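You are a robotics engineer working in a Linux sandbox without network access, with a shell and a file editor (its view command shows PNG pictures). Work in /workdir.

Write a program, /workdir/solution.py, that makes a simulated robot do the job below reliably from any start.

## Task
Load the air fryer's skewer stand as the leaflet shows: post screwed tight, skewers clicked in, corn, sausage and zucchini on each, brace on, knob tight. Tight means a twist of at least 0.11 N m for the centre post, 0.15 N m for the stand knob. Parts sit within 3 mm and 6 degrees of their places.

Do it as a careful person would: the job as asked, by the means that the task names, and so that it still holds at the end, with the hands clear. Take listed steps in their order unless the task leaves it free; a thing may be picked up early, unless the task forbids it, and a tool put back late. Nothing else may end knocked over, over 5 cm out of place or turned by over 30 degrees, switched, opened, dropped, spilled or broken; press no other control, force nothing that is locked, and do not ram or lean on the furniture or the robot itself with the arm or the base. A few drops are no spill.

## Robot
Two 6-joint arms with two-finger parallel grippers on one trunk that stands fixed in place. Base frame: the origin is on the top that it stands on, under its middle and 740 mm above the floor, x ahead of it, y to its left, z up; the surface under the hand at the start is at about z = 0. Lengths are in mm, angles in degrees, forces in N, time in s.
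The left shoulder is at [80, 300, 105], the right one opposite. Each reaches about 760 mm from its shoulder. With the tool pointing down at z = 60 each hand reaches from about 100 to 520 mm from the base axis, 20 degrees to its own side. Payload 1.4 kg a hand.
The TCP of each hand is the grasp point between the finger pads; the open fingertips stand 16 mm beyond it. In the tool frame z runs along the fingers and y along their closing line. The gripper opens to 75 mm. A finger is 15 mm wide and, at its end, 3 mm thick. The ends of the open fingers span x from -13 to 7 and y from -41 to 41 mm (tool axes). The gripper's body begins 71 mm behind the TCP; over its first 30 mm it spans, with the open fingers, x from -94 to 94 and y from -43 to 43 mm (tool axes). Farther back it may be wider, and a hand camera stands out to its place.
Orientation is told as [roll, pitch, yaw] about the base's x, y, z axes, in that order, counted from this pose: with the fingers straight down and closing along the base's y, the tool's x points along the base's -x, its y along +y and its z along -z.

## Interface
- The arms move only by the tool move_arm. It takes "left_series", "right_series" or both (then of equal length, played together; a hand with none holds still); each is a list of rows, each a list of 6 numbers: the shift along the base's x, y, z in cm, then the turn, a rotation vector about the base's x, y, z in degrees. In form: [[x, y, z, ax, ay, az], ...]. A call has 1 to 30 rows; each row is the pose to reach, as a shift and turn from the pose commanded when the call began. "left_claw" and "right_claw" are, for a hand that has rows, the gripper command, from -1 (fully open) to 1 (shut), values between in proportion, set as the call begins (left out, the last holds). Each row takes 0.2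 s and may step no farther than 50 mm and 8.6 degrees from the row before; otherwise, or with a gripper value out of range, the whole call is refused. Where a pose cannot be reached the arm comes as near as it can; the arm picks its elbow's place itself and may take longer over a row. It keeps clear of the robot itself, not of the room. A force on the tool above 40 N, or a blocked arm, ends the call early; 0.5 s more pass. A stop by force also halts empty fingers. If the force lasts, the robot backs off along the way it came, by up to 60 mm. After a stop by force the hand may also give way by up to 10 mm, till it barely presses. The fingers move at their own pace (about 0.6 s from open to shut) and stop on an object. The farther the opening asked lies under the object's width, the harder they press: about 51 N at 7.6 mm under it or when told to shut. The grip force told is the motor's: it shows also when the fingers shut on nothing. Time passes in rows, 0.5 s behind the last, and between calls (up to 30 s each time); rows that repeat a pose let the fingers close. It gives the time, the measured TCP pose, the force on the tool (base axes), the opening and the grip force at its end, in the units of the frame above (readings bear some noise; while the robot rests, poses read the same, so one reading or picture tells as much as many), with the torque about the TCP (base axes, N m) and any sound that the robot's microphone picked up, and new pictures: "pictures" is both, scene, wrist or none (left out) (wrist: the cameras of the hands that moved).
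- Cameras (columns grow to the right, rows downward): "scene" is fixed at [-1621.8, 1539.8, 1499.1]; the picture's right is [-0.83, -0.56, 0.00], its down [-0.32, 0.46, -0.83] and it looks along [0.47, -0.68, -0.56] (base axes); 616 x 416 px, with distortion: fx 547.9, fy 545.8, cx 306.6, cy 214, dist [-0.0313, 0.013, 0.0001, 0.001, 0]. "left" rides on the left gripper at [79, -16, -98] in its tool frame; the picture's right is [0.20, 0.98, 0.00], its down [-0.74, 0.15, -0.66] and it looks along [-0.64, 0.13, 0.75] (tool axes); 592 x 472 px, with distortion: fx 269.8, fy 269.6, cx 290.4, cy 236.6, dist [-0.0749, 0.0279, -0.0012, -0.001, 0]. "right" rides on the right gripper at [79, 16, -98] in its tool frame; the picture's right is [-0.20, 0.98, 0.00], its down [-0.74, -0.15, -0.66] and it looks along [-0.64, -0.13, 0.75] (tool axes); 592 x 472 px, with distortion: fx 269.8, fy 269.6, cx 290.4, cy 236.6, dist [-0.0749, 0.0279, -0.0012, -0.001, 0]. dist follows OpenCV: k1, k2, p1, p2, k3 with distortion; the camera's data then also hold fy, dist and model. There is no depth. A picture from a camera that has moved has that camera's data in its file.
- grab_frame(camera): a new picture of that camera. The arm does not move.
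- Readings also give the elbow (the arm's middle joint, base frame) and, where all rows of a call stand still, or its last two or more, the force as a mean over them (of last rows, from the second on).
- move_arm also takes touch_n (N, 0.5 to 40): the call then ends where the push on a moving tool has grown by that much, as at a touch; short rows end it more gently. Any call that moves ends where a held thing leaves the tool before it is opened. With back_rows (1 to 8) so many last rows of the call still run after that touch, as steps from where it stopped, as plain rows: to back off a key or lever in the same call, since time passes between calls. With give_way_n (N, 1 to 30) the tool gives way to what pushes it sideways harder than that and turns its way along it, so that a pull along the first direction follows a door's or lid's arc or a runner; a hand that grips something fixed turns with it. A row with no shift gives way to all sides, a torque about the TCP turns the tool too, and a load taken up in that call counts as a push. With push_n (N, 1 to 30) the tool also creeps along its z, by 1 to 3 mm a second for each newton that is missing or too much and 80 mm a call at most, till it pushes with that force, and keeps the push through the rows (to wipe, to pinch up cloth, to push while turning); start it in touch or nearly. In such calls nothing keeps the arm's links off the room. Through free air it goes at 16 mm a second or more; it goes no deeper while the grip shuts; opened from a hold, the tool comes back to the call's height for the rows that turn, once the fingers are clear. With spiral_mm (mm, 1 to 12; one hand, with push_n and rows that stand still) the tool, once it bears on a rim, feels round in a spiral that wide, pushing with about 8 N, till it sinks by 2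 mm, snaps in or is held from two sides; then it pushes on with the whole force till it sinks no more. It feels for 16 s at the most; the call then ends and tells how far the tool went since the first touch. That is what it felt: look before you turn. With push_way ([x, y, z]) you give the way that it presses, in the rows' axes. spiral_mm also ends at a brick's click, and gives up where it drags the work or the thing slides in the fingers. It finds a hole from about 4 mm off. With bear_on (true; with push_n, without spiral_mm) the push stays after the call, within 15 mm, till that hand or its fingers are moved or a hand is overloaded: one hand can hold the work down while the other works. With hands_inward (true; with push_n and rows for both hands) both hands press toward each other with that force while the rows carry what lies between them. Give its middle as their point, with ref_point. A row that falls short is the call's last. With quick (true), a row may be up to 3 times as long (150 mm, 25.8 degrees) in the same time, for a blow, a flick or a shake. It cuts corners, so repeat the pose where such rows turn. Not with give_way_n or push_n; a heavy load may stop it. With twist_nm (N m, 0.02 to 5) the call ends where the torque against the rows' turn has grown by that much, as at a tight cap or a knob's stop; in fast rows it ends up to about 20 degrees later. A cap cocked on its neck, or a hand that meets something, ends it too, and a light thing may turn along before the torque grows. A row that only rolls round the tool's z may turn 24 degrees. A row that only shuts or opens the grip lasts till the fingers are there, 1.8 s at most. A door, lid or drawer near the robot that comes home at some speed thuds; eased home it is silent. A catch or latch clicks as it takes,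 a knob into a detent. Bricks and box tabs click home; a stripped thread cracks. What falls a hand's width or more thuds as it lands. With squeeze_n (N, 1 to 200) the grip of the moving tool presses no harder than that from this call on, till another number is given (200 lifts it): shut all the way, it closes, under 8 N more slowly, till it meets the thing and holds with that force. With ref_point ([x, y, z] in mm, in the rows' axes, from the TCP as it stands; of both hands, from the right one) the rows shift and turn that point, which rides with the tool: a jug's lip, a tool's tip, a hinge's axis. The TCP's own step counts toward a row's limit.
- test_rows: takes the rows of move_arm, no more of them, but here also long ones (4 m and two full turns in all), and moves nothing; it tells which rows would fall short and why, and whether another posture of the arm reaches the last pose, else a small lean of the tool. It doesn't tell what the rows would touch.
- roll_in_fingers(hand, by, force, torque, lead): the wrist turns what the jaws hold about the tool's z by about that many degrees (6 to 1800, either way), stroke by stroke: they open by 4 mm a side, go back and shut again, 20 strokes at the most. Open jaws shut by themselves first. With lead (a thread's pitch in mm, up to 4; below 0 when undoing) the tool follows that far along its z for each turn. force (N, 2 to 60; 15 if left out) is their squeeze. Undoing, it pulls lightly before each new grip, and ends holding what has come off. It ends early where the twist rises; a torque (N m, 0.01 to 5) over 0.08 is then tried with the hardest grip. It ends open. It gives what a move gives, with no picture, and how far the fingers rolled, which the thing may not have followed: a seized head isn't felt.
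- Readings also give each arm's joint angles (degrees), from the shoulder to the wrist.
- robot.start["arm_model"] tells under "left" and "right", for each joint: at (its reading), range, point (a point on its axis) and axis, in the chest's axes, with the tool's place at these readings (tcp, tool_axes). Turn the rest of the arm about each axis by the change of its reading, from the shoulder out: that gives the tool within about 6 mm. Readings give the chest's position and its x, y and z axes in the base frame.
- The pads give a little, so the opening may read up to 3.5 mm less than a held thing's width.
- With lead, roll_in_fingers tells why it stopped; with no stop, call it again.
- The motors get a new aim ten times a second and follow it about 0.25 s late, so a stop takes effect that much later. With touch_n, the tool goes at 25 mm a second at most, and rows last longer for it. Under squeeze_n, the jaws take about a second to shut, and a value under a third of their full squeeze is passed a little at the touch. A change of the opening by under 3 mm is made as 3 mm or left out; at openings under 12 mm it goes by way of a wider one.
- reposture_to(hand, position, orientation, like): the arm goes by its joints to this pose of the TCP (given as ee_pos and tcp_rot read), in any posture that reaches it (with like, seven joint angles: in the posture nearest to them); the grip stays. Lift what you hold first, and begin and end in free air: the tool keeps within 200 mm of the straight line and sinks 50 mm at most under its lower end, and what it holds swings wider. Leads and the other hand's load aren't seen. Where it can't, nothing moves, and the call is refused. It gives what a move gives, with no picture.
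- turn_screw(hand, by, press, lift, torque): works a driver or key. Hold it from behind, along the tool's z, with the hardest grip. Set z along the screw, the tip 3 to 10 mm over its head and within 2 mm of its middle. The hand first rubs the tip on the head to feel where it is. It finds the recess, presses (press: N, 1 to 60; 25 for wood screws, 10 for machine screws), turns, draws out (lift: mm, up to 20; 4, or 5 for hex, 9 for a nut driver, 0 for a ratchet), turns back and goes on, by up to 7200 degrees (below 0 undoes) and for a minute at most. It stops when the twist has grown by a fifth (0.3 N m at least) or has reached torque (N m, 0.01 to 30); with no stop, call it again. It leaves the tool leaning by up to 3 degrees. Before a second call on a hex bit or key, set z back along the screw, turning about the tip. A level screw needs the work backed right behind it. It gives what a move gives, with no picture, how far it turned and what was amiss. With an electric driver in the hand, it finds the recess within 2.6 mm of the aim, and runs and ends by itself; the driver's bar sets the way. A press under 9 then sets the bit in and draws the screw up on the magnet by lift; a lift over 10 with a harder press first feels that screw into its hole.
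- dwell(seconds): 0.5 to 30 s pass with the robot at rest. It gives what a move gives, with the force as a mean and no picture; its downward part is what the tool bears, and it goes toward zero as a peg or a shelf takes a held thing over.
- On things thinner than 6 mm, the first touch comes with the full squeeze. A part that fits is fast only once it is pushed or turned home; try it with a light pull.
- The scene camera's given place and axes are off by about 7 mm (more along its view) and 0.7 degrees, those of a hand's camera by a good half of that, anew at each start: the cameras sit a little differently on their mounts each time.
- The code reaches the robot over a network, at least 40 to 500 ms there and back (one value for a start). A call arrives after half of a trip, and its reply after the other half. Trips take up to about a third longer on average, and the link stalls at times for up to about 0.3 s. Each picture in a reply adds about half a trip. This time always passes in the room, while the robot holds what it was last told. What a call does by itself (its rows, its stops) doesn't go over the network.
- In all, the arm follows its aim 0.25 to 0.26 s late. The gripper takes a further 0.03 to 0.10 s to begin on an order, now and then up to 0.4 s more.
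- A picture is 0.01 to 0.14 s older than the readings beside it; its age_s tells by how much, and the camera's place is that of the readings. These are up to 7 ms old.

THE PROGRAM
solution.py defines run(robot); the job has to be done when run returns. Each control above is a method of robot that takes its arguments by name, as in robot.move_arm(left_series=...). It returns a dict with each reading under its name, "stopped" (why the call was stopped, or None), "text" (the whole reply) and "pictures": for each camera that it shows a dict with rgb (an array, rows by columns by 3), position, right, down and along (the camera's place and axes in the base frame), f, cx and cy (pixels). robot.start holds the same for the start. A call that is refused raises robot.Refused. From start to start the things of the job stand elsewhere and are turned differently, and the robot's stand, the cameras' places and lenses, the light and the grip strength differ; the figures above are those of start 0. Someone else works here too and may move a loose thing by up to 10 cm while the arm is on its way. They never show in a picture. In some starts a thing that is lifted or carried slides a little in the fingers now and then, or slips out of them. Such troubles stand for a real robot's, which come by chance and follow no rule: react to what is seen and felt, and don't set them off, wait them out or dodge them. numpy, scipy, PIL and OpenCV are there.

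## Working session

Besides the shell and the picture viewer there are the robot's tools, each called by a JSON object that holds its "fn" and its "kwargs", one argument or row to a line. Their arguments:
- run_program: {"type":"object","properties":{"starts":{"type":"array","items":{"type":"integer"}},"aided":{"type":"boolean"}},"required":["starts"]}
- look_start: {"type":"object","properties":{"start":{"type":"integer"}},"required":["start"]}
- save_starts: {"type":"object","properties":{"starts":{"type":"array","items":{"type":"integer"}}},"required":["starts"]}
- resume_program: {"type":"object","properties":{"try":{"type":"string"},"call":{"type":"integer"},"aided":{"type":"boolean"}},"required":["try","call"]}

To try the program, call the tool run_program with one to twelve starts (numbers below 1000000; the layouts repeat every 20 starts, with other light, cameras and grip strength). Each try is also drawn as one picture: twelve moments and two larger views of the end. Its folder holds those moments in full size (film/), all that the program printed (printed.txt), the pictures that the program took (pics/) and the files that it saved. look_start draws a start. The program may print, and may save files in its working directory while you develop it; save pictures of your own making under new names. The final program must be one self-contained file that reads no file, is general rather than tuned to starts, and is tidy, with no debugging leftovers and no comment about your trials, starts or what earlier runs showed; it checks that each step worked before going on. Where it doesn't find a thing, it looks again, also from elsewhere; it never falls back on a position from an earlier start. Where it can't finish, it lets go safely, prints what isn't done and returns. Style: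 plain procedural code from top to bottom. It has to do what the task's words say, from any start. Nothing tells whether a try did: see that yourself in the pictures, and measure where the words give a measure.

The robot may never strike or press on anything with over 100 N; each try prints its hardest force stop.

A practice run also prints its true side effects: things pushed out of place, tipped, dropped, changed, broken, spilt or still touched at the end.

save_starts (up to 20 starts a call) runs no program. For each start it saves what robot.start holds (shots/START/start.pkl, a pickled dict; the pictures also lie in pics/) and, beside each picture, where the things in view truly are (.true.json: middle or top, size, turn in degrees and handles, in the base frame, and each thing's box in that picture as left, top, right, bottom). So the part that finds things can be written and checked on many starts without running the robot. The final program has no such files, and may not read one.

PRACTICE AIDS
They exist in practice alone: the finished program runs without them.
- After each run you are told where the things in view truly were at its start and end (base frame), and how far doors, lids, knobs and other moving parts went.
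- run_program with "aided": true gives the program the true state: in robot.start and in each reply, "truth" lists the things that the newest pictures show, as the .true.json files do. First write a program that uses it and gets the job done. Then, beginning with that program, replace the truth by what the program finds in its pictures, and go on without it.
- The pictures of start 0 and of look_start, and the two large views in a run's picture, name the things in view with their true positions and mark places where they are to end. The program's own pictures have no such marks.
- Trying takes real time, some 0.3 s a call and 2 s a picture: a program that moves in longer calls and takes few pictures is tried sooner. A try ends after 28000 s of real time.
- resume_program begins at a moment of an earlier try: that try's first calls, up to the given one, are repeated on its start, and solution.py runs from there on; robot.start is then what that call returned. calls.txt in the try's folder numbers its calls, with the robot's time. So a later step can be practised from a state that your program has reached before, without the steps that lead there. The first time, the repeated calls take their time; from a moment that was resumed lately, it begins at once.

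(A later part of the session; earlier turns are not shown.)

```bash
cd /workdir && ls && cat build.sh && wc -l src/* && ls dev && ls -d runs/* 2>/dev/null | tail -5
```

```text
__pycache__
build.sh
dev
pics
runs
shots
solution.py
src
src_025
src_026
src_029
src_031
start0
#!/bin/bash
cd /workdir
if [ -n "$1" ]; then
  cat src/*.py dev/hook.py > solution.py; for f in "$@"; do cat dev/$f.py >> solution.py; done
else
  cat src/*.py | grep -vE '^\s*(log|note)\(' > solution.py
fi
python3 -m py_compile solution.py && wc -l solution.py
  215 src/10_base.py
  153 src/15_shapes.py
  205 src/20_move.py
  246 src/30_see.py
  164 src/40_calibrate.py
  315 src/50_survey.py
  452 src/60_handle.py
  154 src/70_mount.py
  115 src/90_run.py
 2019 total
L
base1.py
c1.py
c2.py
cal.pkl
cal2.pkl
col1.py
e1.py
e2.py
e3.py
e4.py
e5.py
e6.py
e7.py
ex1.py
ex2.py
ex3.py
f1.py
f2.py
f3.py
f4.py
fing.py
g1.py
g2.py
h1.py
hook.py
kin.py
lib.py
mont.py
moved.py
names.py
p1.py
p2.py
plot.py
q1.py
q2.py
q3.py
q4.py
q5.py
q6.py
q7.py
q8.py
q9.py
r1.py
stat.py
sub.py
t1.py
t2.py
t3.py
t4.py
t5.py
t6.py
t7.py
t8.py
t9.py
top.py
u1.py
u10.py
u11.py
u12.py
u13.py
u14.py
u2.py
u3.py
u4.py
u5.py
u6.py
u7.py
u8.py
u9.py
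v1.py
v2.py
v3.py
v4.py
v5.py
v6.py
v7.py
v8.py
vis0.py
w1.py
w2.py
w3.py
w4.py
w5.py
w6.py
x.py
runs/032_start143
runs/032_start144
runs/032_start145
runs/032_start146
runs/032_start147
```

```bash
cd /workdir && cat src/10_base.py src/15_shapes.py src/20_move.py
```

```text
"""Loads the air fryer's skewer stand: post, skewers, corn, sausage, zucchini, brace, knob.

Lengths are in mm, angles in degrees, forces in N. A pose is a 4 x 4 matrix. A thing's own frame
has its origin in the middle of its underside and z along its axis.
"""
from contextlib import suppress
from functools import lru_cache
from itertools import count as counter, product
from types import SimpleNamespace as Record

import cv2
import numpy as np
from numpy.linalg import inv as inverse
from scipy.ndimage import binary_fill_holes, grey_dilation
from scipy.optimize import least_squares
from scipy.spatial import ConvexHull
from scipy.spatial.transform import Rotation

UP = np.array([0.0, 0.0, 1.0])
TOOL_DOWN = np.diag([-1.0, 1.0, -1.0])
JOINTS = [0, 1, 3, 4, 5, 6]
JOINT_FRICTION = np.array([0.27, 0.62, 0.52, 0.40, 0.38, 0.42])
JOINT_STIFFNESS = np.array([80.0, 80.0, 80.0, 10.0, 10.0, 10.0])
WIGGLE = JOINT_FRICTION * [1, 1, -1, 1, 1, 1]
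LEAST_BEND = 6.0
FULL_OPENING = 75.0
NUMBERS = counter()

job = Record()


class Setback(Exception):
    """A step did not work out."""


def expect(condition, trouble):
    if not condition:
        raise Setback(trouble)


# ---------------------------------------------------------------- poses

def turn(vector):
    return cv2.Rodrigues(np.radians(np.array(vector, float)))[0]


def turn_of(axes):
    return Rotation.from_matrix(axes).as_rotvec(degrees=True)


def frame(place=(0, 0, 0), axes=np.eye(3)):
    pose = np.eye(4)
    pose[:3, :3], pose[:3, 3] = axes, place
    return pose


def carry(pose, points):
    return np.asarray(points, float) @ pose[:3, :3].T + pose[:3, 3]


def shifted(pose, shift):
    return frame(pose[:3, 3] + shift, pose[:3, :3])


def stepped(pose, step):
    """The pose shifted and turned by six numbers given in its own axes."""
    return pose @ frame(step[:3], turn(step[3:]))


def step_between(start, end):
    change = inverse(start) @ end
    return np.r_[change[:3, 3], turn_of(change[:3, :3])]


def unit(vector):
    return vector / np.maximum(np.linalg.norm(vector, axis=-1, keepdims=True), 1e-9)


def cross(a, b):
    return np.array([a[1] * b[2] - a[2] * b[1], a[2] * b[0] - a[0] * b[2], a[0] * b[1] - a[1] * b[0]])


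def angle_about(axis, start, end):
    return np.degrees(np.arctan2(axis @ cross(start, end), start @ end - (axis @ start) * (axis @ end)))


def lean(pose):
    return np.degrees(np.arccos(np.clip(pose[2, 2], -1, 1)))


def heading_of(pose):
    return np.degrees(np.arctan2(pose[1, 0] - pose[0, 1], pose[0, 0] + pose[1, 1]))


def ring(count):
    angles = np.arange(count) * 2 * np.pi / count
    return np.c_[np.cos(angles), np.sin(angles), np.zeros(count)]


def tool_axes(heading, tilt):
    """Fingers pointing down, tilted forward by tilt towards the heading."""
    return turn([0, 0, heading]) @ turn([0, -tilt, 0]) @ TOOL_DOWN


# ---------------------------------------------------------------- arm kinematics

def make_arm(side):
    start = job.robot.start
    model = start["arm_model"][side]
    chest = np.array(start["chest position"])
    arm = Record(side=side, sign=1 if side == "left" else -1)
    arm.held, arm.grip, arm.source, arm.direct, arm.sway = None, None, None, True, 0.0
    arm.offset, arm.base, arm.sightings = np.zeros(6), frame(), []
    arm.at = np.array(model["at"])[JOINTS]
    arm.limits = np.array(model["range"])[JOINTS]
    arm.axes = unit(np.array(model["axis"])[JOINTS])
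    arm.points = np.array(model["point"])[JOINTS] + chest
    arm.limits[2, 0] = arm.at[2] - angle_about(arm.axes[1], *np.diff(arm.points[1:4], axis=0)) + LEAST_BEND
    arm.home = frame(model["tcp"] + chest, Rotation.from_matrix(np.transpose(model["tool_axes"])).as_matrix())
    arm.wrist = arm.points[5] + arm.axes[5] * (arm.axes[5] @ (arm.points[4] - arm.points[5]))
    arm.command = read_pose(arm)
    picture = start["pictures"][side]
    camera_axes = Rotation.from_matrix(np.transpose([picture[k] for k in ("right", "down", "along")]))
    arm.mount = inverse(read_pose(arm)) @ frame(picture["position"], camera_axes.as_matrix())
    return arm


def links(arm, angles):
    """How each link has moved from the model's posture."""
    moved, chain = np.eye(4), []
    for axis, point, change in zip(arm.axes, arm.points, angles - arm.at):
        rotation = turn(axis * change)
        moved = moved @ frame(point - rotation @ point, rotation)
        chain.append(moved)
    return chain


def forward(arm, angles):
    return links(arm, angles)[-1] @ arm.home


def true_pose(arm, angles):
    """Where the tool truly is at some joint readings, going by the calibration."""
    return arm.base @ forward(arm, angles + arm.offset)


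def joint_angles(arm, pose):
    """The elbow-up joint angles for a tool pose; beyond the arm's length, the elbow is straight."""
    axes, points = arm.axes, arm.points
    moved = pose @ inverse(arm.home)
    wrist = carry(moved, arm.wrist)
    swing = angle_about(axes[0], arm.wrist - points[0], wrist - points[0])
    back = turn(-swing * axes[0])
    wrist, rotation = back @ (wrist - points[0]) + points[0], back @ moved[:3, :3]
    pitch = angle_about(axes[1], cross(axes[1], axes[5]), cross(axes[1], rotation @ axes[5]))
    rotation = turn(-pitch * axes[1]) @ rotation
    bend = angle_about(axes[4], axes[5], rotation @ axes[5])
    roll = angle_about(axes[5], axes[4], turn(-bend * axes[4]) @ rotation @ axes[4])
    span = wrist + turn(pitch * axes[1]) @ (points[3] - arm.wrist) - points[1]
    upper, fore = points[2] - points[1], points[3] - points[2]
    cosine = (span @ span - upper @ upper - fore @ fore) / (2 * np.sqrt((upper @ upper) * (fore @ fore)))
    elbow = np.degrees(np.arccos(np.clip(cosine, -1, 1))) - angle_about(axes[1], upper, fore)
    shoulder = angle_about(axes[1], upper + turn(elbow * axes[1]) @ fore, span)
    return arm.at + [swing, shoulder, elbow, (pitch - shoulder - elbow + 180) % 360 - 180, bend, roll]


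def joint_room(arm, angles):
    return min((angles - arm.limits[:, 0]).min(), (arm.limits[:, 1] - angles).min())


def solve(arm, pose, room=3.0):
    """The joint readings that truly bring the tool to a pose, or None if out of reach."""
    angles = joint_angles(arm, inverse(arm.base) @ pose)
    if min(joint_room(arm, angles - arm.offset), angles[2] - arm.limits[2, 0]) < room:
        return None
    return angles - arm.offset


def posture_for(arm, pose):
    angles = solve(arm, pose, 0.5)
    expect(angles is not None, f"the {arm.side} arm cannot reach that far")
    return angles


def read_pose(arm):
    rotation = Rotation.from_euler("xyz", job.reply[arm.side + "_tcp_rot"], degrees=True)
    return frame(job.reply[arm.side + "_ee_pos"], rotation.as_matrix() @ TOOL_DOWN)


def read_angles(arm):
    return joint_angles(arm, read_pose(arm))


def tool_pose(arm):
    return true_pose(arm, read_angles(arm))


def other_arm(arm):
    return job.right if arm is job.left else job.left


def bearing(arm, place):
    return np.degrees(np.arctan2(*(place - arm.points[0])[1::-1]))


def opening(arm):
    return job.reply[arm.side + "_gripper_width"]


def deflection(arm, angles, force, point):
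    """How far the soft joints must be commanded ahead for the tool to exert a force at a point."""
    chain = [arm.base @ link for link in links(arm, angles + arm.offset)]
    torques = [(link[:3, :3] @ axis) @ cross(point - carry(link, origin), force) / 1000
               for link, axis, origin in zip(chain, arm.axes, arm.points)]
    return np.degrees(torques / JOINT_STIFFNESS)


# ---------------------------------------------------------------- shapes of the things

ANY, BRIGHT, BLUE = 0, 1, 2
TINTS = np.array([[0.0, 0.0, 0.0], [0.6, 0.6, 0.52], [-0.68, -0.04, 0.73]])
DISH_FLOOR, SOCKET_TOP = 6.0, 18.0
SPOKES = 52.0 * ring(3)
FOOD_HEIGHT = 18.0
FOODS = ("corn", "sausage", "zucchini")


def circle(x, y, radius, z, tint=ANY):
    """An edge as rows of point, tangent and tint: the colour that grows to its right (or fades, if negative)."""
    outward = ring(int(10 + 1.3 * radius))
    return np.c_[outward * radius + [x, y, z], np.cross(UP, outward), np.full(len(outward), tint)]


def line(start, end, tint=ANY, spacing=3.0):
    start, end = np.array(start, float), np.array(end, float)
    count = max(2, int(np.linalg.norm(end - start) / spacing))
    points = np.linspace(start, end, count + 2)[1:-1]
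    return np.c_[points, np.tile(unit(end - start), (count, 1)), np.full(count, tint)]


def skin(x, y, radius, low, high):
    """Points on the wall and the ends of an upright cylinder."""
    wall = ring(int(4 + radius)) * radius
    layers = [wall + [x, y, z] for z in np.linspace(low, high, 2 + int((high - low) / 6))]
    return np.vstack(layers + [wall[::2] * 0.5 + [x, y, z] for z in (low, high)])


def make_shape(drums, edges=(), solids=(), cloud=None, slabs=()):
    """Drums (x, y, radius, low, high, bevel) show their rims and sides; solids only stand in the way."""
    cores = [(x, y, radius - bevel, low + bevel, high - bevel) for x, y, radius, low, high, bevel in drums]
    rims = [circle(x, y, radius, z) for x, y, radius, low, high in cores for z in (low, high) if radius > 2.5]
    cloud = np.vstack([skin(*solid[:5]) for solid in [*drums, *solids]]) if cloud is None else cloud
    return Record(drums=drums, edges=np.vstack(rims + list(edges)), solids=cores + list(solids), cloud=cloud,
                  slabs=slabs, height=cloud[:, 2].max(), radius=np.hypot(cloud[:, 0], cloud[:, 1]).max())


def dish_shape():
    sockets = np.vstack([SPOKES, [0, 0, 0]])
    edges = [circle(0, 0, 90, 15.5, -BLUE)] + [circle(x, y, 11.1, SOCKET_TOP, -BRIGHT) for x, y, _ in sockets]
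    solids = [(x, y, 11, 0, SOCKET_TOP) for x, y, _ in sockets]
    rim = [ring(94) * 89 + z * UP for z in (8, 15.5)]
    floor = ([0, 0, DISH_FLOOR / 2], [62, 62, DISH_FLOOR / 2])
    return make_shape([], edges, solids, np.vstack([skin(*solid) for solid in solids] + rim), [floor])


def brace_shape():
    drums = [(0, 0, 13, 0, 12, 0.3)] + [(x, y, 9, 0, 5, 0.3) for x, y, _ in SPOKES]
    edges = [circle(0, 0, 3.5, 12)] + [circle(x, y, 3, 5) for x, y, _ in SPOKES]
    for outward in ring(3):
        for side in (-1, 1):
            edges.append(line(*[outward * r + side * 5.5 * cross(UP, outward) + 3 * UP for r in (13, 44)]))
    return make_shape(drums, edges, [(x, y, 5, 0, 3) for r in (18, 28, 38) for x, y, _ in ring(3) * r])


def food_shape(radius):
    return make_shape([(0, 0, radius, 0, FOOD_HEIGHT, 0.7)], [circle(0, 0, 3.5, FOOD_HEIGHT)])


def leaflet_shape():
    corners = np.array([[0, 210, 0], [0, -210, 0], [96, -210, 265], [96, 210, 265]], float)
    edges = [line(a, b, -BRIGHT, 10) for a, b in zip(corners, np.roll(corners, -1, 0))]
    rows = [*np.linspace(corners[:2], corners[:1:-1], 20), corners[:2] + [192, 0, 0]]
    return make_shape([], edges, cloud=np.vstack([np.linspace(a, b, 29) for a, b in rows]))


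def board_shape(*slabs):
    """Level boards, each as its middle and half its size; the lower one is brighter than the table."""
    edges, cloud = [], []
    for k, (middle, half) in enumerate(slabs):
        corners = middle + np.array([[1, -1, 1], [1, 1, 1], [-1, 1, 1], [-1, -1, 1]]) * half
        for a, b in zip(corners, np.roll(corners, -1, 0)):
            inset = unit(b - a) * (1 if k else 14)
            edges.append(line(a + inset, b - inset, ANY if k else -BRIGHT, 6))
            cloud.append(line(a, b, spacing=5)[:, :3])
    return make_shape([], edges, cloud=np.vstack(cloud), slabs=slabs)


def finger_shape():
    """The outline of the open fingers as the hand's own camera sees it."""
    corners = np.array([[7.09, 21.96, -51.22], [7.34, 6.44, -14.61], [7, 1.89, 12.5], [7, -0.89, 11.64],
                        [-4.31, -0.8, 12.12], [-23.74, -0.33, -10], [-60.25, 2.4, -50]]) + [0, FULL_OPENING / 2, 0]
    sides = [corners, corners[::-1] * [1, -1, 1]]
    return make_shape([], [line(a, b, BRIGHT, 2.5) for side in sides for a, b in zip(side, side[1:])], cloud=corners)


SHAPES = {
    "dish": dish_shape(),
    "post": make_shape([(0, 0, 3, 0, 10, 0), (0, 0, 8, 10, 13, 0.3), (0, 0, 5, 13, 62, 0),
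                        (0, 0, 11, 62, 82, 0.3), (0, 0, 3, 82, 106, 0)]),
    "skewer": make_shape([(0, 0, 9, 10, 22, 0.7), (0, 0, 1.8, 22, 90, 0)],
                         solids=[(0, 0, 3, 0, 10), (0, 0, 1, 90, 96)]),
    "corn": food_shape(22),
    "sausage": food_shape(17),
    "zucchini": food_shape(20),
    "brace": brace_shape(),
    "knob": make_shape([(0, 0, 15, 0, 18, 0.7)]),
    "leaflet": leaflet_shape(),
    "vegetable board": board_shape(([0, 0, 5], [110, 115, 5])),
    "skewer board": board_shape(([0, 0, 5], [95, 100, 5]), ([50, 0, 16.5], [15, 85, 6.5])),
    "unseen": make_shape([], [circle(0, 0, 1, 0)], cloud=np.zeros((1, 3)),
                         slabs=[([0, 0, 0], [900, 900, 135]), ([1350, 0, 0], [900, 900, 900])]),
    "fingers": finger_shape(),
}


def make_thing(kind, pose, manner="standing"):
    return Record(number=next(NUMBERS), kind=kind, pose=pose, manner=manner, mounted=False, score=0.0)


def cloud_of(things):
    return np.vstack([carry(thing.pose, SHAPES[thing.kind].cloud) for thing in things] + [np.zeros((0, 3))])


FINGER_FRONT = np.array([[6.0, 3.0, 15.5], [6.0, 8.5, -10.0], [6.0, 25.0, -50.0], [6.0, 25.0, -69.0]])
FINGER_BACK = np.array([[-7.0, 0.0, 16.0], [-24.5, 0.0, -10.0], [-50.0, 0.0, -50.0], [-94.0, 0.0, -69.0]])


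def box(xs, ys, zs):
    return np.array([[x, y, z] for x in xs for y in ys for z in zs], float)


def convex(corners):
    hull = ConvexHull(corners)
    corners = hull.points[hull.vertices]
    middle = (corners.min(0) + corners.max(0)) / 2
    return Record(corners=corners, faces=np.unique(hull.equations.round(4), axis=0), middle=middle,
                  radius=np.linalg.norm(corners - middle, axis=1).max())


@lru_cache(maxsize=None)
def gripper_solids(width):
    """The fingers and the gripper's front as convex solids in the tool frame."""
    pieces = [[[x, side * (width / 2 + y), front[2]]
               for front, back in zip(FINGER_FRONT[k:k + 2], FINGER_BACK[k:k + 2])
               for x in (front[0], back[0]) for y in (0, front[1])] for side in (-1, 1) for k in range(3)]
    return [convex(corners) for corners in pieces + [box((-94, 7), (-50, 50), (-63, -102))]]


def hand_solids(arm, width):
    """The whole hand with its camera."""
    return gripper_solids(round(width)) + [convex(box((-84, -10), (-34, 34), (-102, -215))),
                                           convex(carry(arm.mount, box((-24, 24), (-24, 24), (-28, 2))))]


def held_solids(kind, grip):
    """A thing at the pose grip in the tool frame, with room for it to slide down a little."""
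    return [convex(carry(grip, np.vstack([ring(8) * radius + [x, y, z] for z in (low - 12, high)])))
            for x, y, radius, low, high in SHAPES[kind].solids]
# ---------------------------------------------------------------- moving

def call(control, **arguments):
    try:
        job.reply = getattr(job.robot, control)(**arguments)
    except job.robot.Refused as refusal:
        raise Setback(f"{control} was refused: {refusal}") from refusal
    job.heard += str(job.reply.get("heard", ""))
    return job.reply


def series(arm, postures):
    """The rows for some postures, with turns that run on past half a turn."""
    rows = [np.zeros(6)]
    for angles in postures:
        pose = forward(arm, angles)
        vector = turn_of(pose[:3, :3] @ arm.command[:3, :3].T)
        if np.linalg.norm(vector - rows[-1][3:]) > 180:
            vector -= 360 * unit(vector)
        rows.append(np.r_[(pose[:3, 3] - arm.command[:3, 3]) / 10, vector])
    return {arm.side + "_series": np.array(rows[1:]).tolist()}


def move(arm, postures, **options):
    """Commands up to 30 postures. False if the robot stopped on the way."""
    reply = call("move_arm", **series(arm, postures), **options)
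    stopped = reply["stopped"] or "out of reach" in reply["text"]
    arm.command = read_pose(arm) if stopped else forward(arm, postures[-1])
    expect("left the tool" not in reply["text"], "it slipped out of the fingers")
    return not stopped


def play(arm, postures, **options):
    """Commands any series of postures, with more in between where they lie far apart."""
    postures = [step for a, b in zip([commanded(arm), *postures], postures) for step in sweep(arm, a, b, 45, 8.2)]
    return all(move(arm, postures[first:first + 30], **options) for first in range(0, len(postures), 30))


def allowed(arm, postures, trouble="fall short"):
    """Whether the robot would let the arm through these postures without that trouble."""
    rows = series(arm, postures[:-10][::len(postures) // 20 + 1] + postures[-10:])
    try:
        return trouble not in job.robot.test_rows(**rows)["text"]
    except job.robot.Refused:
        return False


def commanded(arm):
    return joint_angles(arm, arm.command)


def sweep(arm, start, end, pace=40.0, angle=7.5):
    """Postures from one to another, no more than a pace and an angle apart at the tool."""
    count = 1
    while True:
        postures = [start + (end - start) * k / count for k in range(count + 1)]
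        poses = [forward(arm, angles) for angles in postures]
        steps = np.array([step_between(a, b) for a, b in zip(poses, poses[1:])])
        excess = max(np.linalg.norm(steps[:, :3], axis=1).max() / pace,
                     np.linalg.norm(steps[:, 3:], axis=1).max() / angle)
        if excess <= 1:
            return postures[1:]
        count = max(count + 1, int(count * excess))


def wiggled(postures, first=2.0, last=2.0):
    """Adds a small to-and-fro to each joint, which keeps its friction from sticking."""
    sizes = np.linspace(first, last, len(postures))
    return [angles + WIGGLE * size * (-1) ** k for k, (angles, size) in enumerate(zip(postures, sizes))]


def fading(angles, count=12):
    return wiggled([angles] * count, 2.5, 0.9) + [angles]


def trust_reading(arm, share=0.7):
    """After settling in free air, the reading tells where the command truly lies."""
    arm.command = stepped(arm.command, share * step_between(arm.command, read_pose(arm)))


def set_opening(arm, width, squeeze=200):
    move(arm, [commanded(arm)] * 3, squeeze_n=squeeze, **{arm.side + "_claw": 1 - 2 * width / FULL_OPENING})


def straight(arm, start, end, pace):
    """Postures that take the tool along a straight line between two poses, or None."""
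    step = step_between(start, end)
    count = int(max(np.linalg.norm(step[:3]) / pace, np.linalg.norm(step[3:]) / min(pace, 5))) + 1
    postures = [solve(arm, stepped(start, step * k / count), 0.5) for k in range(1, count + 1)]
    return None if any(angles is None for angles in postures) else postures


def settle(arm, pose, within=0.6):
    """Brings the tool precisely to a nearby pose in free air."""
    goal = posture_for(arm, pose)
    for _ in range(3):
        play(arm, sweep(arm, commanded(arm), goal, 10) + fading(goal))
        trust_reading(arm)
        if np.linalg.norm(tool_pose(arm)[:3, 3] - pose[:3, 3]) < within:
            break


# ---------------------------------------------------------------- keeping clear of things

def surroundings(arm, without=()):
    """Everything that the hand must not touch: points on the things, and the boards as slabs."""
    other = other_arm(arm)
    other_hand = np.vstack([(solid.corners + solid.corners[:, None]).reshape(-1, 3) / 2
                            for solid in hand_solids(other, opening(other))])
    things = [thing for thing in job.things if thing not in without and thing is not arm.held]
    slabs = [(inverse(thing.pose @ frame(middle)), half) for thing in things for middle, half in SHAPES[thing.kind].slabs]
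    return Record(points=np.vstack([cloud_of(things), job.fixed, carry(tool_pose(other), other_hand)]), slabs=slabs)


def clearance(tool, solids, room, ease=1.0):
    """How near the hand comes to anything; gaps to the table and the boards count ease times. 60 is far."""
    corners = carry(tool, np.vstack([solid.corners for solid in solids]))
    gaps = [corners[:, 2].min()] + [(np.abs(carry(back, corners)) - half).max(1).min() for back, half in room.slabs]
    gap = min(60.0, ease * min(gaps))
    local = carry(inverse(tool), room.points)
    local = local[(local ** 2).sum(1) < 300 ** 2]
    for solid in solids:
        near = local[((local - solid.middle) ** 2).sum(1) < (solid.radius + gap) ** 2]
        if len(near):
            gap = min(gap, (near @ solid.faces[:, :3].T + solid.faces[:, 3]).max(1).min())
    return gap


def raised(arm, angles, height):
    """A posture with the tool that much higher, tilted forward if it has to be."""
    pose = shifted(true_pose(arm, angles), height * UP)
    level = turn(arm.axes[0] * angles[0]) @ arm.axes[1]
    for tilt in range(0, 45, 5):
        higher = solve(arm, frame(pose[:3, 3], turn(-tilt * level) @ pose[:3, :3]))
        if higher is not None:
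            return higher
    return angles


def route(arm, start, goal, margin):
    """Postures that lead from one to the other with room to spare, or None."""
    solids, around = hand_solids(arm, opening(arm)), surroundings(arm)
    if arm.held:
        solids += held_solids(arm.held.kind, arm.grip)

    def room(angles):
        return clearance(true_pose(arm, angles), solids, around)

    def leg(first, last, least):
        fine, postures, share = [first] + sweep(arm, first, last, 8), [], 0
        for angles in fine[1:]:
            gap = room(angles)
            if gap < least:
                return None
            share += 8 / np.clip(gap, 8, 32)
            if share >= 1:
                postures.append(angles)
                share = 0
        return postures + [last] * 2

    if room(goal) < margin:
        return None
    tight = min(margin, room(start) - 1.5)
    detours = [[]] + [[raised(arm, start, up), raised(arm, goal, down)]
                      for up, down in ((30, 30), (30, 70), (70, 30), (70, 70), (120, 70), (70, 120), (130, 130))]
    detours += [[raised(arm, start, 30), raised(arm, (start + goal) / 2 + job.random.normal(0, 1, 6) * [15, 20, 20, 0, 0, 0], 60),
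                 raised(arm, goal, 30)] for _ in range(25)]
    for stops in detours:
        stops, postures = [start] + stops + [goal], [start]
        for k, (first, last) in enumerate(zip(stops, stops[1:])):
            part = leg(first, last, margin if k else tight) if joint_room(arm, last) > 0 else None
            if part is None:
                break
            for angles in part:
                postures += sweep(arm, postures[-1], angles)
        else:
            return postures[1:]
    return None


def travel(arm, goal, margin=12, onward=()):
    """Moves the arm to a posture around whatever is in the way, if it can go onward from there."""
    if goal is None or onward is None:
        return False
    postures = route(arm, commanded(arm), goal, margin)
    return postures is not None and allowed(arm, [*postures, *onward]) and play(arm, postures)


def park(arm):
    """Draws the hand back to its own side, high over the table."""
    goal = np.array([-35.0, -25, 95, 80, 90, 0])
    if np.abs(commanded(arm) - goal).max() > 1:
        expect(any(travel(arm, goal, margin) for margin in (20, 8, 2)), f"the {arm.side} hand cannot draw back")
    if arm.held is None and opening(arm) < FULL_OPENING - 3:
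        set_opening(arm, FULL_OPENING)


def rise(arm, height):
    """Takes the hand straight up by that much, or as far as it gets."""
    here = tool_pose(arm)
    for height in np.arange(height, 0, -8.0):
        postures = straight(arm, here, shifted(here, height * UP), 5)
        if postures is not None:
            play(arm, postures)
            break
```

```bash
cd /workdir && cat src/30_see.py src/40_calibrate.py
```

```text
# ---------------------------------------------------------------- pictures

def take_view(arm):
    picture = job.robot.grab_frame(camera=arm.side)["pictures"][arm.side]
    return make_view(arm, picture, read_angles(arm), opening(arm))


def make_view(arm, picture, angles, width):
    view = Record(arm=arm, lens=picture, angles=angles, width=width, maps={})
    view.colour = cv2.GaussianBlur(picture["rgb"].astype(np.float32), (0, 0), 0.8)
    view.noise = float(np.median(np.linalg.norm(np.diff(view.colour, axis=1), axis=2)))
    place_view(view)
    return view


def place_view(view):
    view.tool = true_pose(view.arm, view.angles)
    view.pose = view.tool @ view.arm.mount
    view.hand = gripper_solids(view.width)
    view.beyond = []


def project(view, points):
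    return through_lens(view.lens, (points - view.pose[:3, 3]) @ view.pose[:3, :3])


def through_lens(lens, local):
    depth = np.maximum(local[..., 2], 1.0)
    x, y = local[..., 0] / depth, local[..., 1] / depth
    k1, k2, p1, p2 = lens["dist"][:4]
    square = np.minimum(x * x + y * y, 4.0)
    radial = 1 + k1 * square + k2 * square ** 2
    return np.stack([lens["f"] * (x * radial + 2 * p1 * x * y + p2 * (square + 2 * x * x)) + lens["cx"],
                     lens["fy"] * (y * radial + 2 * p2 * x * y + p1 * (square + 2 * y * y)) + lens["cy"]], -1)


def sample(image, pixels):
    pixels = np.asarray(pixels, np.float32)
    return cv2.remap(image, pixels[..., 0], pixels[..., 1], cv2.INTER_LINEAR, borderMode=cv2.BORDER_REPLICATE)


def in_picture(view, pixels, border=3):
    height, width = view.colour.shape[:2]
    return ((pixels > border) & (pixels < [width - 1 - border, height - 1 - border])).all(-1)


def hand_mask(view):
    if "hand" not in view.maps:
        mask = np.zeros(view.colour.shape[:2], np.uint8)
        for solid in view.hand:
            pixels = project(view, carry(view.tool, solid.corners))
            cv2.fillConvexPoly(mask, cv2.convexHull(np.round(pixels).astype(np.int32)), 1)
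        view.maps["hand"] = cv2.dilate(mask, np.ones((9, 9), np.uint8)).astype(np.float32)
    return view.maps["hand"]


def behind_hand(eye, points, tool, solids, margin=1.2):
    """Which points a hand hides from an eye, or from each of many."""
    eye = carry(inverse(tool), eye)[..., None, :]
    rays = carry(inverse(tool), points) - eye
    hidden = np.zeros(rays.shape[:-1], bool)
    for solid in solids:
        height = eye @ solid.faces[:, :3].T + solid.faces[:, 3] - margin
        slope = rays @ solid.faces[:, :3].T
        meet = -height / np.where(np.abs(slope) < 1e-9, 1e-9, slope)
        hidden |= np.where(slope < 0, meet, 0).max(-1) < np.where(slope >= 0, meet, 1).min(-1).clip(max=1)
    return hidden


def behind_thing(eye, points, thing, margin=-0.25):
    """Which points one of the thing's cylinders hides from an eye, or from each of many."""
    eye = carry(inverse(thing.pose), eye)[..., None, :]
    rays = carry(inverse(thing.pose), points) - eye
    climb = np.where(np.abs(rays[..., 2]) < 1e-6, 1e-6, rays[..., 2])
    hidden = np.zeros(climb.shape, bool)
    for x, y, radius, low, high in SHAPES[thing.kind].solids:
        ends = np.sort([(z - eye[..., 2]) / climb for z in (low - margin, high + margin)], axis=0).clip(0, 1)
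        start, level = eye[..., :2] - (x, y), rays[..., :2]
        nearest = np.clip(-(level * start).sum(-1) / ((level ** 2).sum(-1) + 1e-9), *ends)
        distance = np.linalg.norm(start + level * nearest[..., None], axis=-1)
        hidden |= (ends[1] > ends[0]) & (distance < radius + margin)
    return hidden


def top_view(view, image, centre, half, height, scale=1.0):
    """The picture redrawn as seen from straight above a level plane; x runs along the columns."""
    steps = np.arange(-half, half + 1e-6, scale)
    x, y = np.meshgrid(centre[0] + steps, centre[1] + steps)
    points = np.stack([x, y, np.full_like(x, height)], -1)
    pixels = project(view, points)
    return sample(image, pixels), in_picture(view, pixels) & (sample(hand_mask(view), pixels) < 0.5), points


# ---------------------------------------------------------------- fitting outlines to pictures

def outline(view, things, others=()):
    """The edges of some things that the camera can see, as rows of point, tangent and tint."""
    parts = []
    for thing in things:
        shape = SHAPES[thing.kind]
        eye = carry(inverse(thing.pose), view.pose[:3, 3])
        edges = [shape.edges]
        if fallen(thing):
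            edges = [shape.edges[np.abs((shape.edges[:, 3:6] * unit(eye - shape.edges[:, :3])).sum(1)) < 0.75]]
        for x, y, radius, low, high, bevel in shape.drums:
            distance = np.hypot(eye[0] - x, eye[1] - y)
            for side in (-1, 1) if distance > 1.5 * radius and high - low > 6 else ():
                angle = np.arctan2(eye[1] - y, eye[0] - x) + side * np.arccos(radius / distance)
                ends = [[x + radius * np.cos(angle), y + radius * np.sin(angle), z] for z in (low + bevel, high - bevel)]
                edges.append(line(*ends, spacing=2.5))
        edges = np.vstack(edges)
        parts.append(np.c_[carry(thing.pose, edges[:, :3]), edges[:, 3:6] @ thing.pose[:3, :3].T, edges[:, 6]])
    edges = np.vstack(parts)
    ahead = (edges[:, :3] - view.pose[:3, 3]) @ view.pose[:3, 2] > 30
    edges = edges[ahead & in_picture(view, project(view, edges[:, :3]))]
    for thing in [*things, *others]:
        edges = edges[~behind_thing(view.pose[:3, 3], edges[:, :3], thing)]
    for tool, solids in [(view.tool, view.hand), *view.beyond]:
        edges = edges[~behind_hand(view.pose[:3, 3], edges[:, :3], tool, solids)]
    return edges


def edge_normals(view, edges):
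    pixels = project(view, edges[:, :3])
    along = unit(project(view, edges[:, :3] + 0.05 * edges[:, 3:6]) - pixels)
    return pixels, np.c_[-along[:, 1], along[:, 0]]


def slope_maps(view, blur):
    """For each tint, the way the picture changes at each pixel, as a vector of up to 127 steps."""
    if blur not in view.maps:
        slope = sum(part * cv2.Sobel(view.colour, cv2.CV_32F, *order, scale=1 / 8)
                    for part, order in ((1, (1, 0)), (1j, (0, 1))))
        slope /= np.sqrt((np.abs(slope) ** 2).sum(2) + 6 * view.noise ** 2)[..., None]
        maps = [(slope ** 2).sum(2)] + [slope @ tint for tint in TINTS[1:]]
        maps = [cv2.GaussianBlur(np.dstack([part.real, part.imag]), (0, 0), blur) for part in maps]
        view.maps[blur] = np.round(np.clip(maps, -1, 1) * 127).astype(np.int8)
    return view.maps[blur]


def tally(view, things, shifts, blur, others):
    """How many points of the things' outline lie on a picture's edges at each of many shifts, and of how many."""
    edges = outline(view, things, others)
    if not len(edges):
        return np.zeros(len(shifts)), 0
    tints = edges[:, 6].astype(int)
    normals = edge_normals(view, edges)[1] @ [1, -1j]
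    normals = np.where(tints == ANY, normals ** 2, normals * np.sign(tints))
    maps = slope_maps(view, blur)
    pixels = np.round(project(view, (edges[:, :3] + shifts[:, None]).astype(np.float32))).astype(int)
    columns, rows = pixels[..., 0].clip(0, maps.shape[2] - 1), pixels[..., 1].clip(0, maps.shape[1] - 1)
    slopes = maps[np.abs(tints), rows, columns].reshape(len(shifts), -1)
    return slopes @ np.c_[normals.real, -normals.imag].ravel().astype(np.float32) / 127, len(edges)


def match(views, things, shifts, blur=1.0, others=()):
    """How well the things' outline follows the pictures' edges at each of many shifts."""
    totals, counts = zip(*[tally(view, things, shifts, blur, others) for view in views])
    return sum(totals) / (sum(counts) + 25)


def grid(*reaches, step):
    """All shifts within a reach along each axis."""
    axes = [np.arange(-int(reach / step), int(reach / step) + 1) * step for reach in reaches]
    return np.stack(np.meshgrid(*axes), -1).reshape(-1, 3)


def move_things(things, motion):
    for thing in things:
        thing.pose = motion @ thing.pose


def search(views, things, shifts, turns=((0, 0, 0),), blur=1.0, others=(), pivot=None):
    """Moves the things by the shift and the turn that match the pictures best; gives that match."""
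    pivot, best = things[0].pose if pivot is None else pivot, (-np.inf, None)
    for vector in turns:
        motion = stepped(pivot, [0, 0, 0, *vector]) @ inverse(pivot)
        scores = match(views, [make_thing(thing.kind, motion @ thing.pose) for thing in things], shifts, blur, others)
        if scores.max() > best[0]:
            best = scores.max(), shifted(motion, shifts[scores.argmax()])
    move_things(things, best[1])
    return best[0]


def slide(views, thing, reach, step, others):
    """Shifts a thing over the table to its best match, allowing each picture to be a little off; gives that match."""
    shifts, slips = grid(reach, reach, 0, step=step), grid(4, 4, 0, step=step)
    total, count = 0, 25
    for view in views:
        scores, edges = tally(view, [thing], shifts, 0.5 + step / 2, others)
        scores, strain = [values.reshape(int(np.sqrt(len(values))), -1) for values in (scores, (slips ** 2).sum(1))]
        total, count = total + grey_dilation(scores, structure=-0.006 * edges * strain), count + edges
    thing.pose = shifted(thing.pose, shifts[total.argmax()])
    return total.max() / count


def find_edges(view, pixels, normals, tints, reach):
    """The clearest colour step on each normal within reach: its offset and its strength."""
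    offsets = np.arange(-reach - 1.5, reach + 1.6, 0.5)
    across = pixels[:, None] + offsets[None, :, None] * normals[:, None]
    colours = sum(sample(view.colour, across + k * normals[:, None, ::-1] * [1, -1]) for k in (-1.2, 0, 1.2)) / 3
    change = (colours[:, 3:-1] - colours[:, 1:-3] + 0.5 * (colours[:, 4:] - colours[:, :-4])) / 2
    contrasts = TINTS[np.abs(tints)] * np.sign(tints)[:, None]
    strength = np.where((tints == ANY)[:, None], np.linalg.norm(change, axis=2),
                        np.einsum("ntc,nc->nt", change, contrasts))
    offsets = offsets[3:-3]
    before, middle, after = strength[:, :-2], strength[:, 1:-1], strength[:, 2:]
    peaks = np.where((middle >= before) & (middle >= after), middle, 0)
    best = np.argmax(np.sqrt(peaks.clip(0)) * (1 - 0.5 * (offsets / (reach + 0.5)) ** 2), axis=1)
    rows = np.arange(len(best))
    a, b, c = before[rows, best], middle[rows, best], after[rows, best]
    return offsets[best] + 0.25 * np.clip((a - c) / np.minimum(a - 2 * b + c, -1e-6), -2, 2), peaks[rows, best]


def fit(views, things, spread, pivot=None, reaches=(4, 3, 2, 2), others=()):
    """Moves the things as one body onto the pictures' edges; gives the share of the outline found.

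    The spread tells how far they may lie off along and about the pivot's axes.
    """
    pivot = things[0].pose if pivot is None else pivot
    step, share = np.zeros(6), 0.0
    for reach in reaches:
        here = stepped(pivot, step)
        nudges = [stepped(pivot, step + 0.01 * change) @ inverse(here) for change in np.eye(6)]
        rows = [np.zeros((0, 8))]
        for view in views:
            edges = outline(view, things, others)
            if len(edges):
                pixels, normals = edge_normals(view, edges)
                offsets, strength = find_edges(view, pixels, normals, edges[:, 6].astype(int), reach)
                slopes = [((project(view, carry(nudge, edges[:, :3])) - pixels) * normals).sum(1) / 0.01
                          for nudge in nudges]
                rows.append(np.c_[np.transpose(slopes), offsets, (strength / view.noise - 1).clip(0, 3) / 3])
        rows = np.vstack(rows)
        slopes, offsets, trust = rows[:, :6], rows[:, 6], rows[:, 7]
        change, prior = np.zeros(6), 1 / np.square(spread)
        for scale in (reach, reach / 2, reach / 4, reach / 4):
            weights = trust / (1 + ((offsets - slopes @ change) / scale) ** 2) / max(1, reach / 2) ** 2
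            change = np.linalg.solve(slopes.T @ (slopes * weights[:, None]) + np.diag(prior),
                                     slopes.T @ (weights * offsets) - prior * step)
        step = step + change
        move_things(things, stepped(pivot, step) @ inverse(here))
        share = ((np.abs(offsets - slopes @ change) < 1) & (trust > 0.3)).sum() / (len(rows) + 10)
    return share


# ---------------------------------------------------------------- places to look from

def sample_outlooks(arm):
    """Notes many postures from which the camera looks down on the table, and the camera's poses."""
    postures = job.random.uniform([-50, -45, 35, 5, 40, -112], [70, 50, 125, 85, 140, 112], (8000, 6))
    cameras = np.array([true_pose(arm, angles) @ arm.mount for angles in postures])
    downward = (cameras[:, 2, 2] < -0.35) & (cameras[:, 2, 3] > 130)
    arm.postures, arm.cameras = postures[downward], cameras[downward]


def sharpness(arm, points, steepness=2):
    """How well each outlook shows each point: about its pixels per mm, or zero if hidden."""
    view = make_view(arm, job.robot.start["pictures"][arm.side], arm.at, FULL_OPENING)
    rays = (points - arm.cameras[:, None, :3, 3]).astype(np.float32)
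    local = rays @ arm.cameras[:, :3, :3].astype(np.float32)
    pixels, distance = through_lens(view.lens, local), np.linalg.norm(rays, axis=2)
    seen = in_picture(view, pixels, 12) & (sample(hand_mask(view), pixels) < 0.5) & (local[..., 2] > 0.6 * distance)
    return seen * view.lens["f"] / np.maximum(distance, 180) * np.abs(rays[..., 2] / distance) ** steepness


def go_to_best(arm, scores, margin=20):
    """Takes the arm to the best-scoring outlook that it can get to; gives its index."""
    for index in np.argsort(-scores)[:400]:
        if travel(arm, arm.postures[index], margin):
            return index
    raise Setback(f"the {arm.side} hand finds no place to look from")


def scan(arm, points, count):
    """Yields pictures that together show all the points well."""
    sharp, need = sharpness(arm, points).clip(max=1.0), np.ones(len(points))
    for _ in range(count):
        index = go_to_best(arm, sharp @ need * job.random.uniform(0.85, 1, len(sharp)))
        need *= 1 - 0.8 * sharp[index]
        sharp[np.linalg.norm(arm.cameras[:, :3, 3] - arm.cameras[index, :3, 3], axis=1) < 60] = 0
        yield take_view(arm)


# ---------------------------------------------------------------- finding the dish, calibrating the arms

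def blueness(view):
    red, blue = view.colour[..., 0], view.colour[..., 2]
    return np.clip(((blue - red) / (blue + red + 20) - 0.05) / 0.15, -1, 1)


def spot_dish(view, centre, half):
    """The place of the blue disc within half of a centre, or None."""
    top, seen, points = top_view(view, blueness(view), centre, half + 100, 15, 2.0)
    distance = np.hypot(*np.meshgrid(*[np.arange(-100, 101, 2.0)] * 2))
    pattern = ((distance > 66) & (distance < 90)) * 1.0 - ((distance > 90) & (distance < 100)) * 2.0
    scores = cv2.matchTemplate((top * seen).astype(np.float32), pattern.astype(np.float32), cv2.TM_CCORR)
    row, column = np.unravel_index(scores.argmax(), scores.shape)
    return points[row + 50, column + 50] * [1, 1, 0] if scores.max() > 0.3 * np.abs(pattern).sum() else None


def sight_dish(view, centre, half):
    """The dish's pose as one picture alone tells it, or None."""
    place = spot_dish(view, centre, half)
    if place is None:
        return None
    dish, loose = make_thing("dish", frame(place)), [20, 20, 20, 5, 5, 10]
    search([view], [dish], grid(6, 6, 18, step=3), grid(0, 0, 60, step=4), 2.0)
    share = fit([view], [dish], loose, reaches=(10, 8, 5, 3, 2, 2))
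    return dish.pose if share > 0.6 else None


def calibrate_camera(arm, views):
    """Finds where the camera sits on the hand from the fingers, which all pictures show alike."""
    picture = dict(views[0].lens, rgb=np.mean([view.lens["rgb"] for view in views], axis=0))
    view = make_view(arm, picture, views[0].angles, FULL_OPENING)
    view.hand = []
    fingers = make_thing("fingers", view.tool)
    search([view], [fingers], grid(8, 7, 13, step=1.0) @ view.pose[:3, :3].T)
    if fit([view], [fingers], [3, 3, 4, 0.25, 0.25, 0.25], view.pose) > 0.5:
        arm.mount = inverse(fingers.pose) @ view.pose


def calibrate_joints(arm):
    """Finds the joints' offsets and the base's tilt that make all sightings of the dish agree.

    A sighting is the joint readings with the dish's pose in the camera's frame. Gives the dish's
    pose and the number of sightings that fit.
    """
    foot = frame(arm.points[0])

    def misfit(unknown):
        arm.offset = np.r_[0, unknown[:5]]
        arm.base = stepped(foot, [0, 0, *unknown[5:8], 0]) @ inverse(foot)
        dish = frame([*unknown[8:10], 0], turn([0, 0, unknown[10]]))
        steps = np.array([step_between(dish, true_pose(arm, angles) @ arm.mount @ seen) for angles, seen in arm.sightings])
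        steps[:, 5] = (steps[:, 5] + 60) % 120 - 60
        return np.r_[(steps / spreads).ravel(), unknown[:8] / [2, 2, 3, 3, 3, 2, 1, 1]]

    spreads = [[0.2 + np.linalg.norm(seen[:3, 3]) / 500] * 3 + [0.2] * 3 for _, seen in arm.sightings]
    last = true_pose(arm, arm.sightings[-1][0]) @ arm.mount @ arm.sightings[-1][1]
    unknown = np.r_[arm.offset[1:], 0, 0, 0, last[:2, 3], heading_of(last)]
    for loss in ("soft_l1", "cauchy"):
        unknown = least_squares(misfit, unknown, loss=loss, f_scale=2.0).x
    misfits = np.abs(misfit(unknown)[:-8]).reshape(-1, 6).max(1)
    return frame([*unknown[8:10], 0], turn([0, 0, unknown[10]])), (misfits < 5).sum()


def calibrate(arm):
    """Looks at the dish from very different postures to learn how the arm's readings are off."""
    middle = np.array([300.0, 0, 0])
    sample_outlooks(arm)
    for view in scan(arm, middle + grid(120, 160, 0, step=40), 6):
        dish = sight_dish(view, middle, 260)
        if dish is not None:
            break
    expect(dish is not None, "the dish is not to be seen")
    views, arm.sightings = [view], [(view.angles, inverse(view.pose) @ dish)]
    while len(views) < 16:
        sharp = sharpness(arm, dish[:3, 3] + np.vstack([ring(12) * 100, SPOKES]))
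        novelty = np.min([np.linalg.norm((arm.postures - view.angles) / [30, 25, 25, 20, 35, 80], axis=1)
                          for view in views], axis=0)
        go_to_best(arm, novelty * sharp.mean(1) * (sharp > 0).mean(1) ** 4)
        views.append(take_view(arm))
        seen = sight_dish(views[-1], dish[:3, 3], 150)
        if seen is not None:
            dish = frame(seen[:3, 3] * [1, 1, 0])
            arm.sightings.append((views[-1].angles, inverse(views[-1].pose) @ seen))
        if len(arm.sightings) >= 5:
            calibrate_camera(arm, views)
            dish, fitting = calibrate_joints(arm)
            if fitting >= 5:
                sample_outlooks(arm)
                return dish
    raise Setback(f"the {arm.side} arm could not be calibrated")


def refine_calibration(arm):
    """Adds sightings from close above the dish, where the hand will work."""
    middle = job.dish.pose[:3, 3]
    for aside, tilt, height in ((-75, 5, 60), (-35, 20, 90), (0, 10, 50), (35, 5, 90), (75, 20, 70)):
        for extra in (0, 10, 20, 30):
            axes = tool_axes(bearing(arm, middle) + aside, tilt + extra)
            goal = solve(arm, frame(middle + height * UP - axes[:, 2] * [70, 70, 0] + axes[:, 0] * [15, 15, 0], axes))
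            if goal is not None and travel(arm, goal, 15):
                view = take_view(arm)
                seen = sight_dish(view, middle, 120)
                if seen is not None:
                    expect(np.linalg.norm(seen[:2, 3] - middle[:2]) < 12, "the dish has been moved")
                    arm.sightings.append((view.angles, inverse(view.pose) @ seen))
                break
    return calibrate_joints(arm)[0]


def align_arms(dishes):
    """Shifts and swings both arms' bases so that they see the dish in one place; gives that pose."""
    def motions(unknown):
        return [stepped(frame(arm.points[0]), [x, y, 0, 0, 0, swing]) @ frame(-arm.points[0])
                for arm, (x, y, swing) in zip(job.arms, unknown.reshape(2, 3))]

    def misfit(unknown):
        step = step_between(*[motion @ dish for motion, dish in zip(motions(unknown), dishes)])
        return np.r_[5 * step[:2], (step[5] + 60) % 120 - 60, unknown / ([6, 6, 2.5] * 2)]

    corrections = motions(least_squares(misfit, np.zeros(6)).x)
    for arm, motion in zip(job.arms, corrections):
        arm.base = motion @ arm.base
    return corrections[1] @ dishes[1]
```

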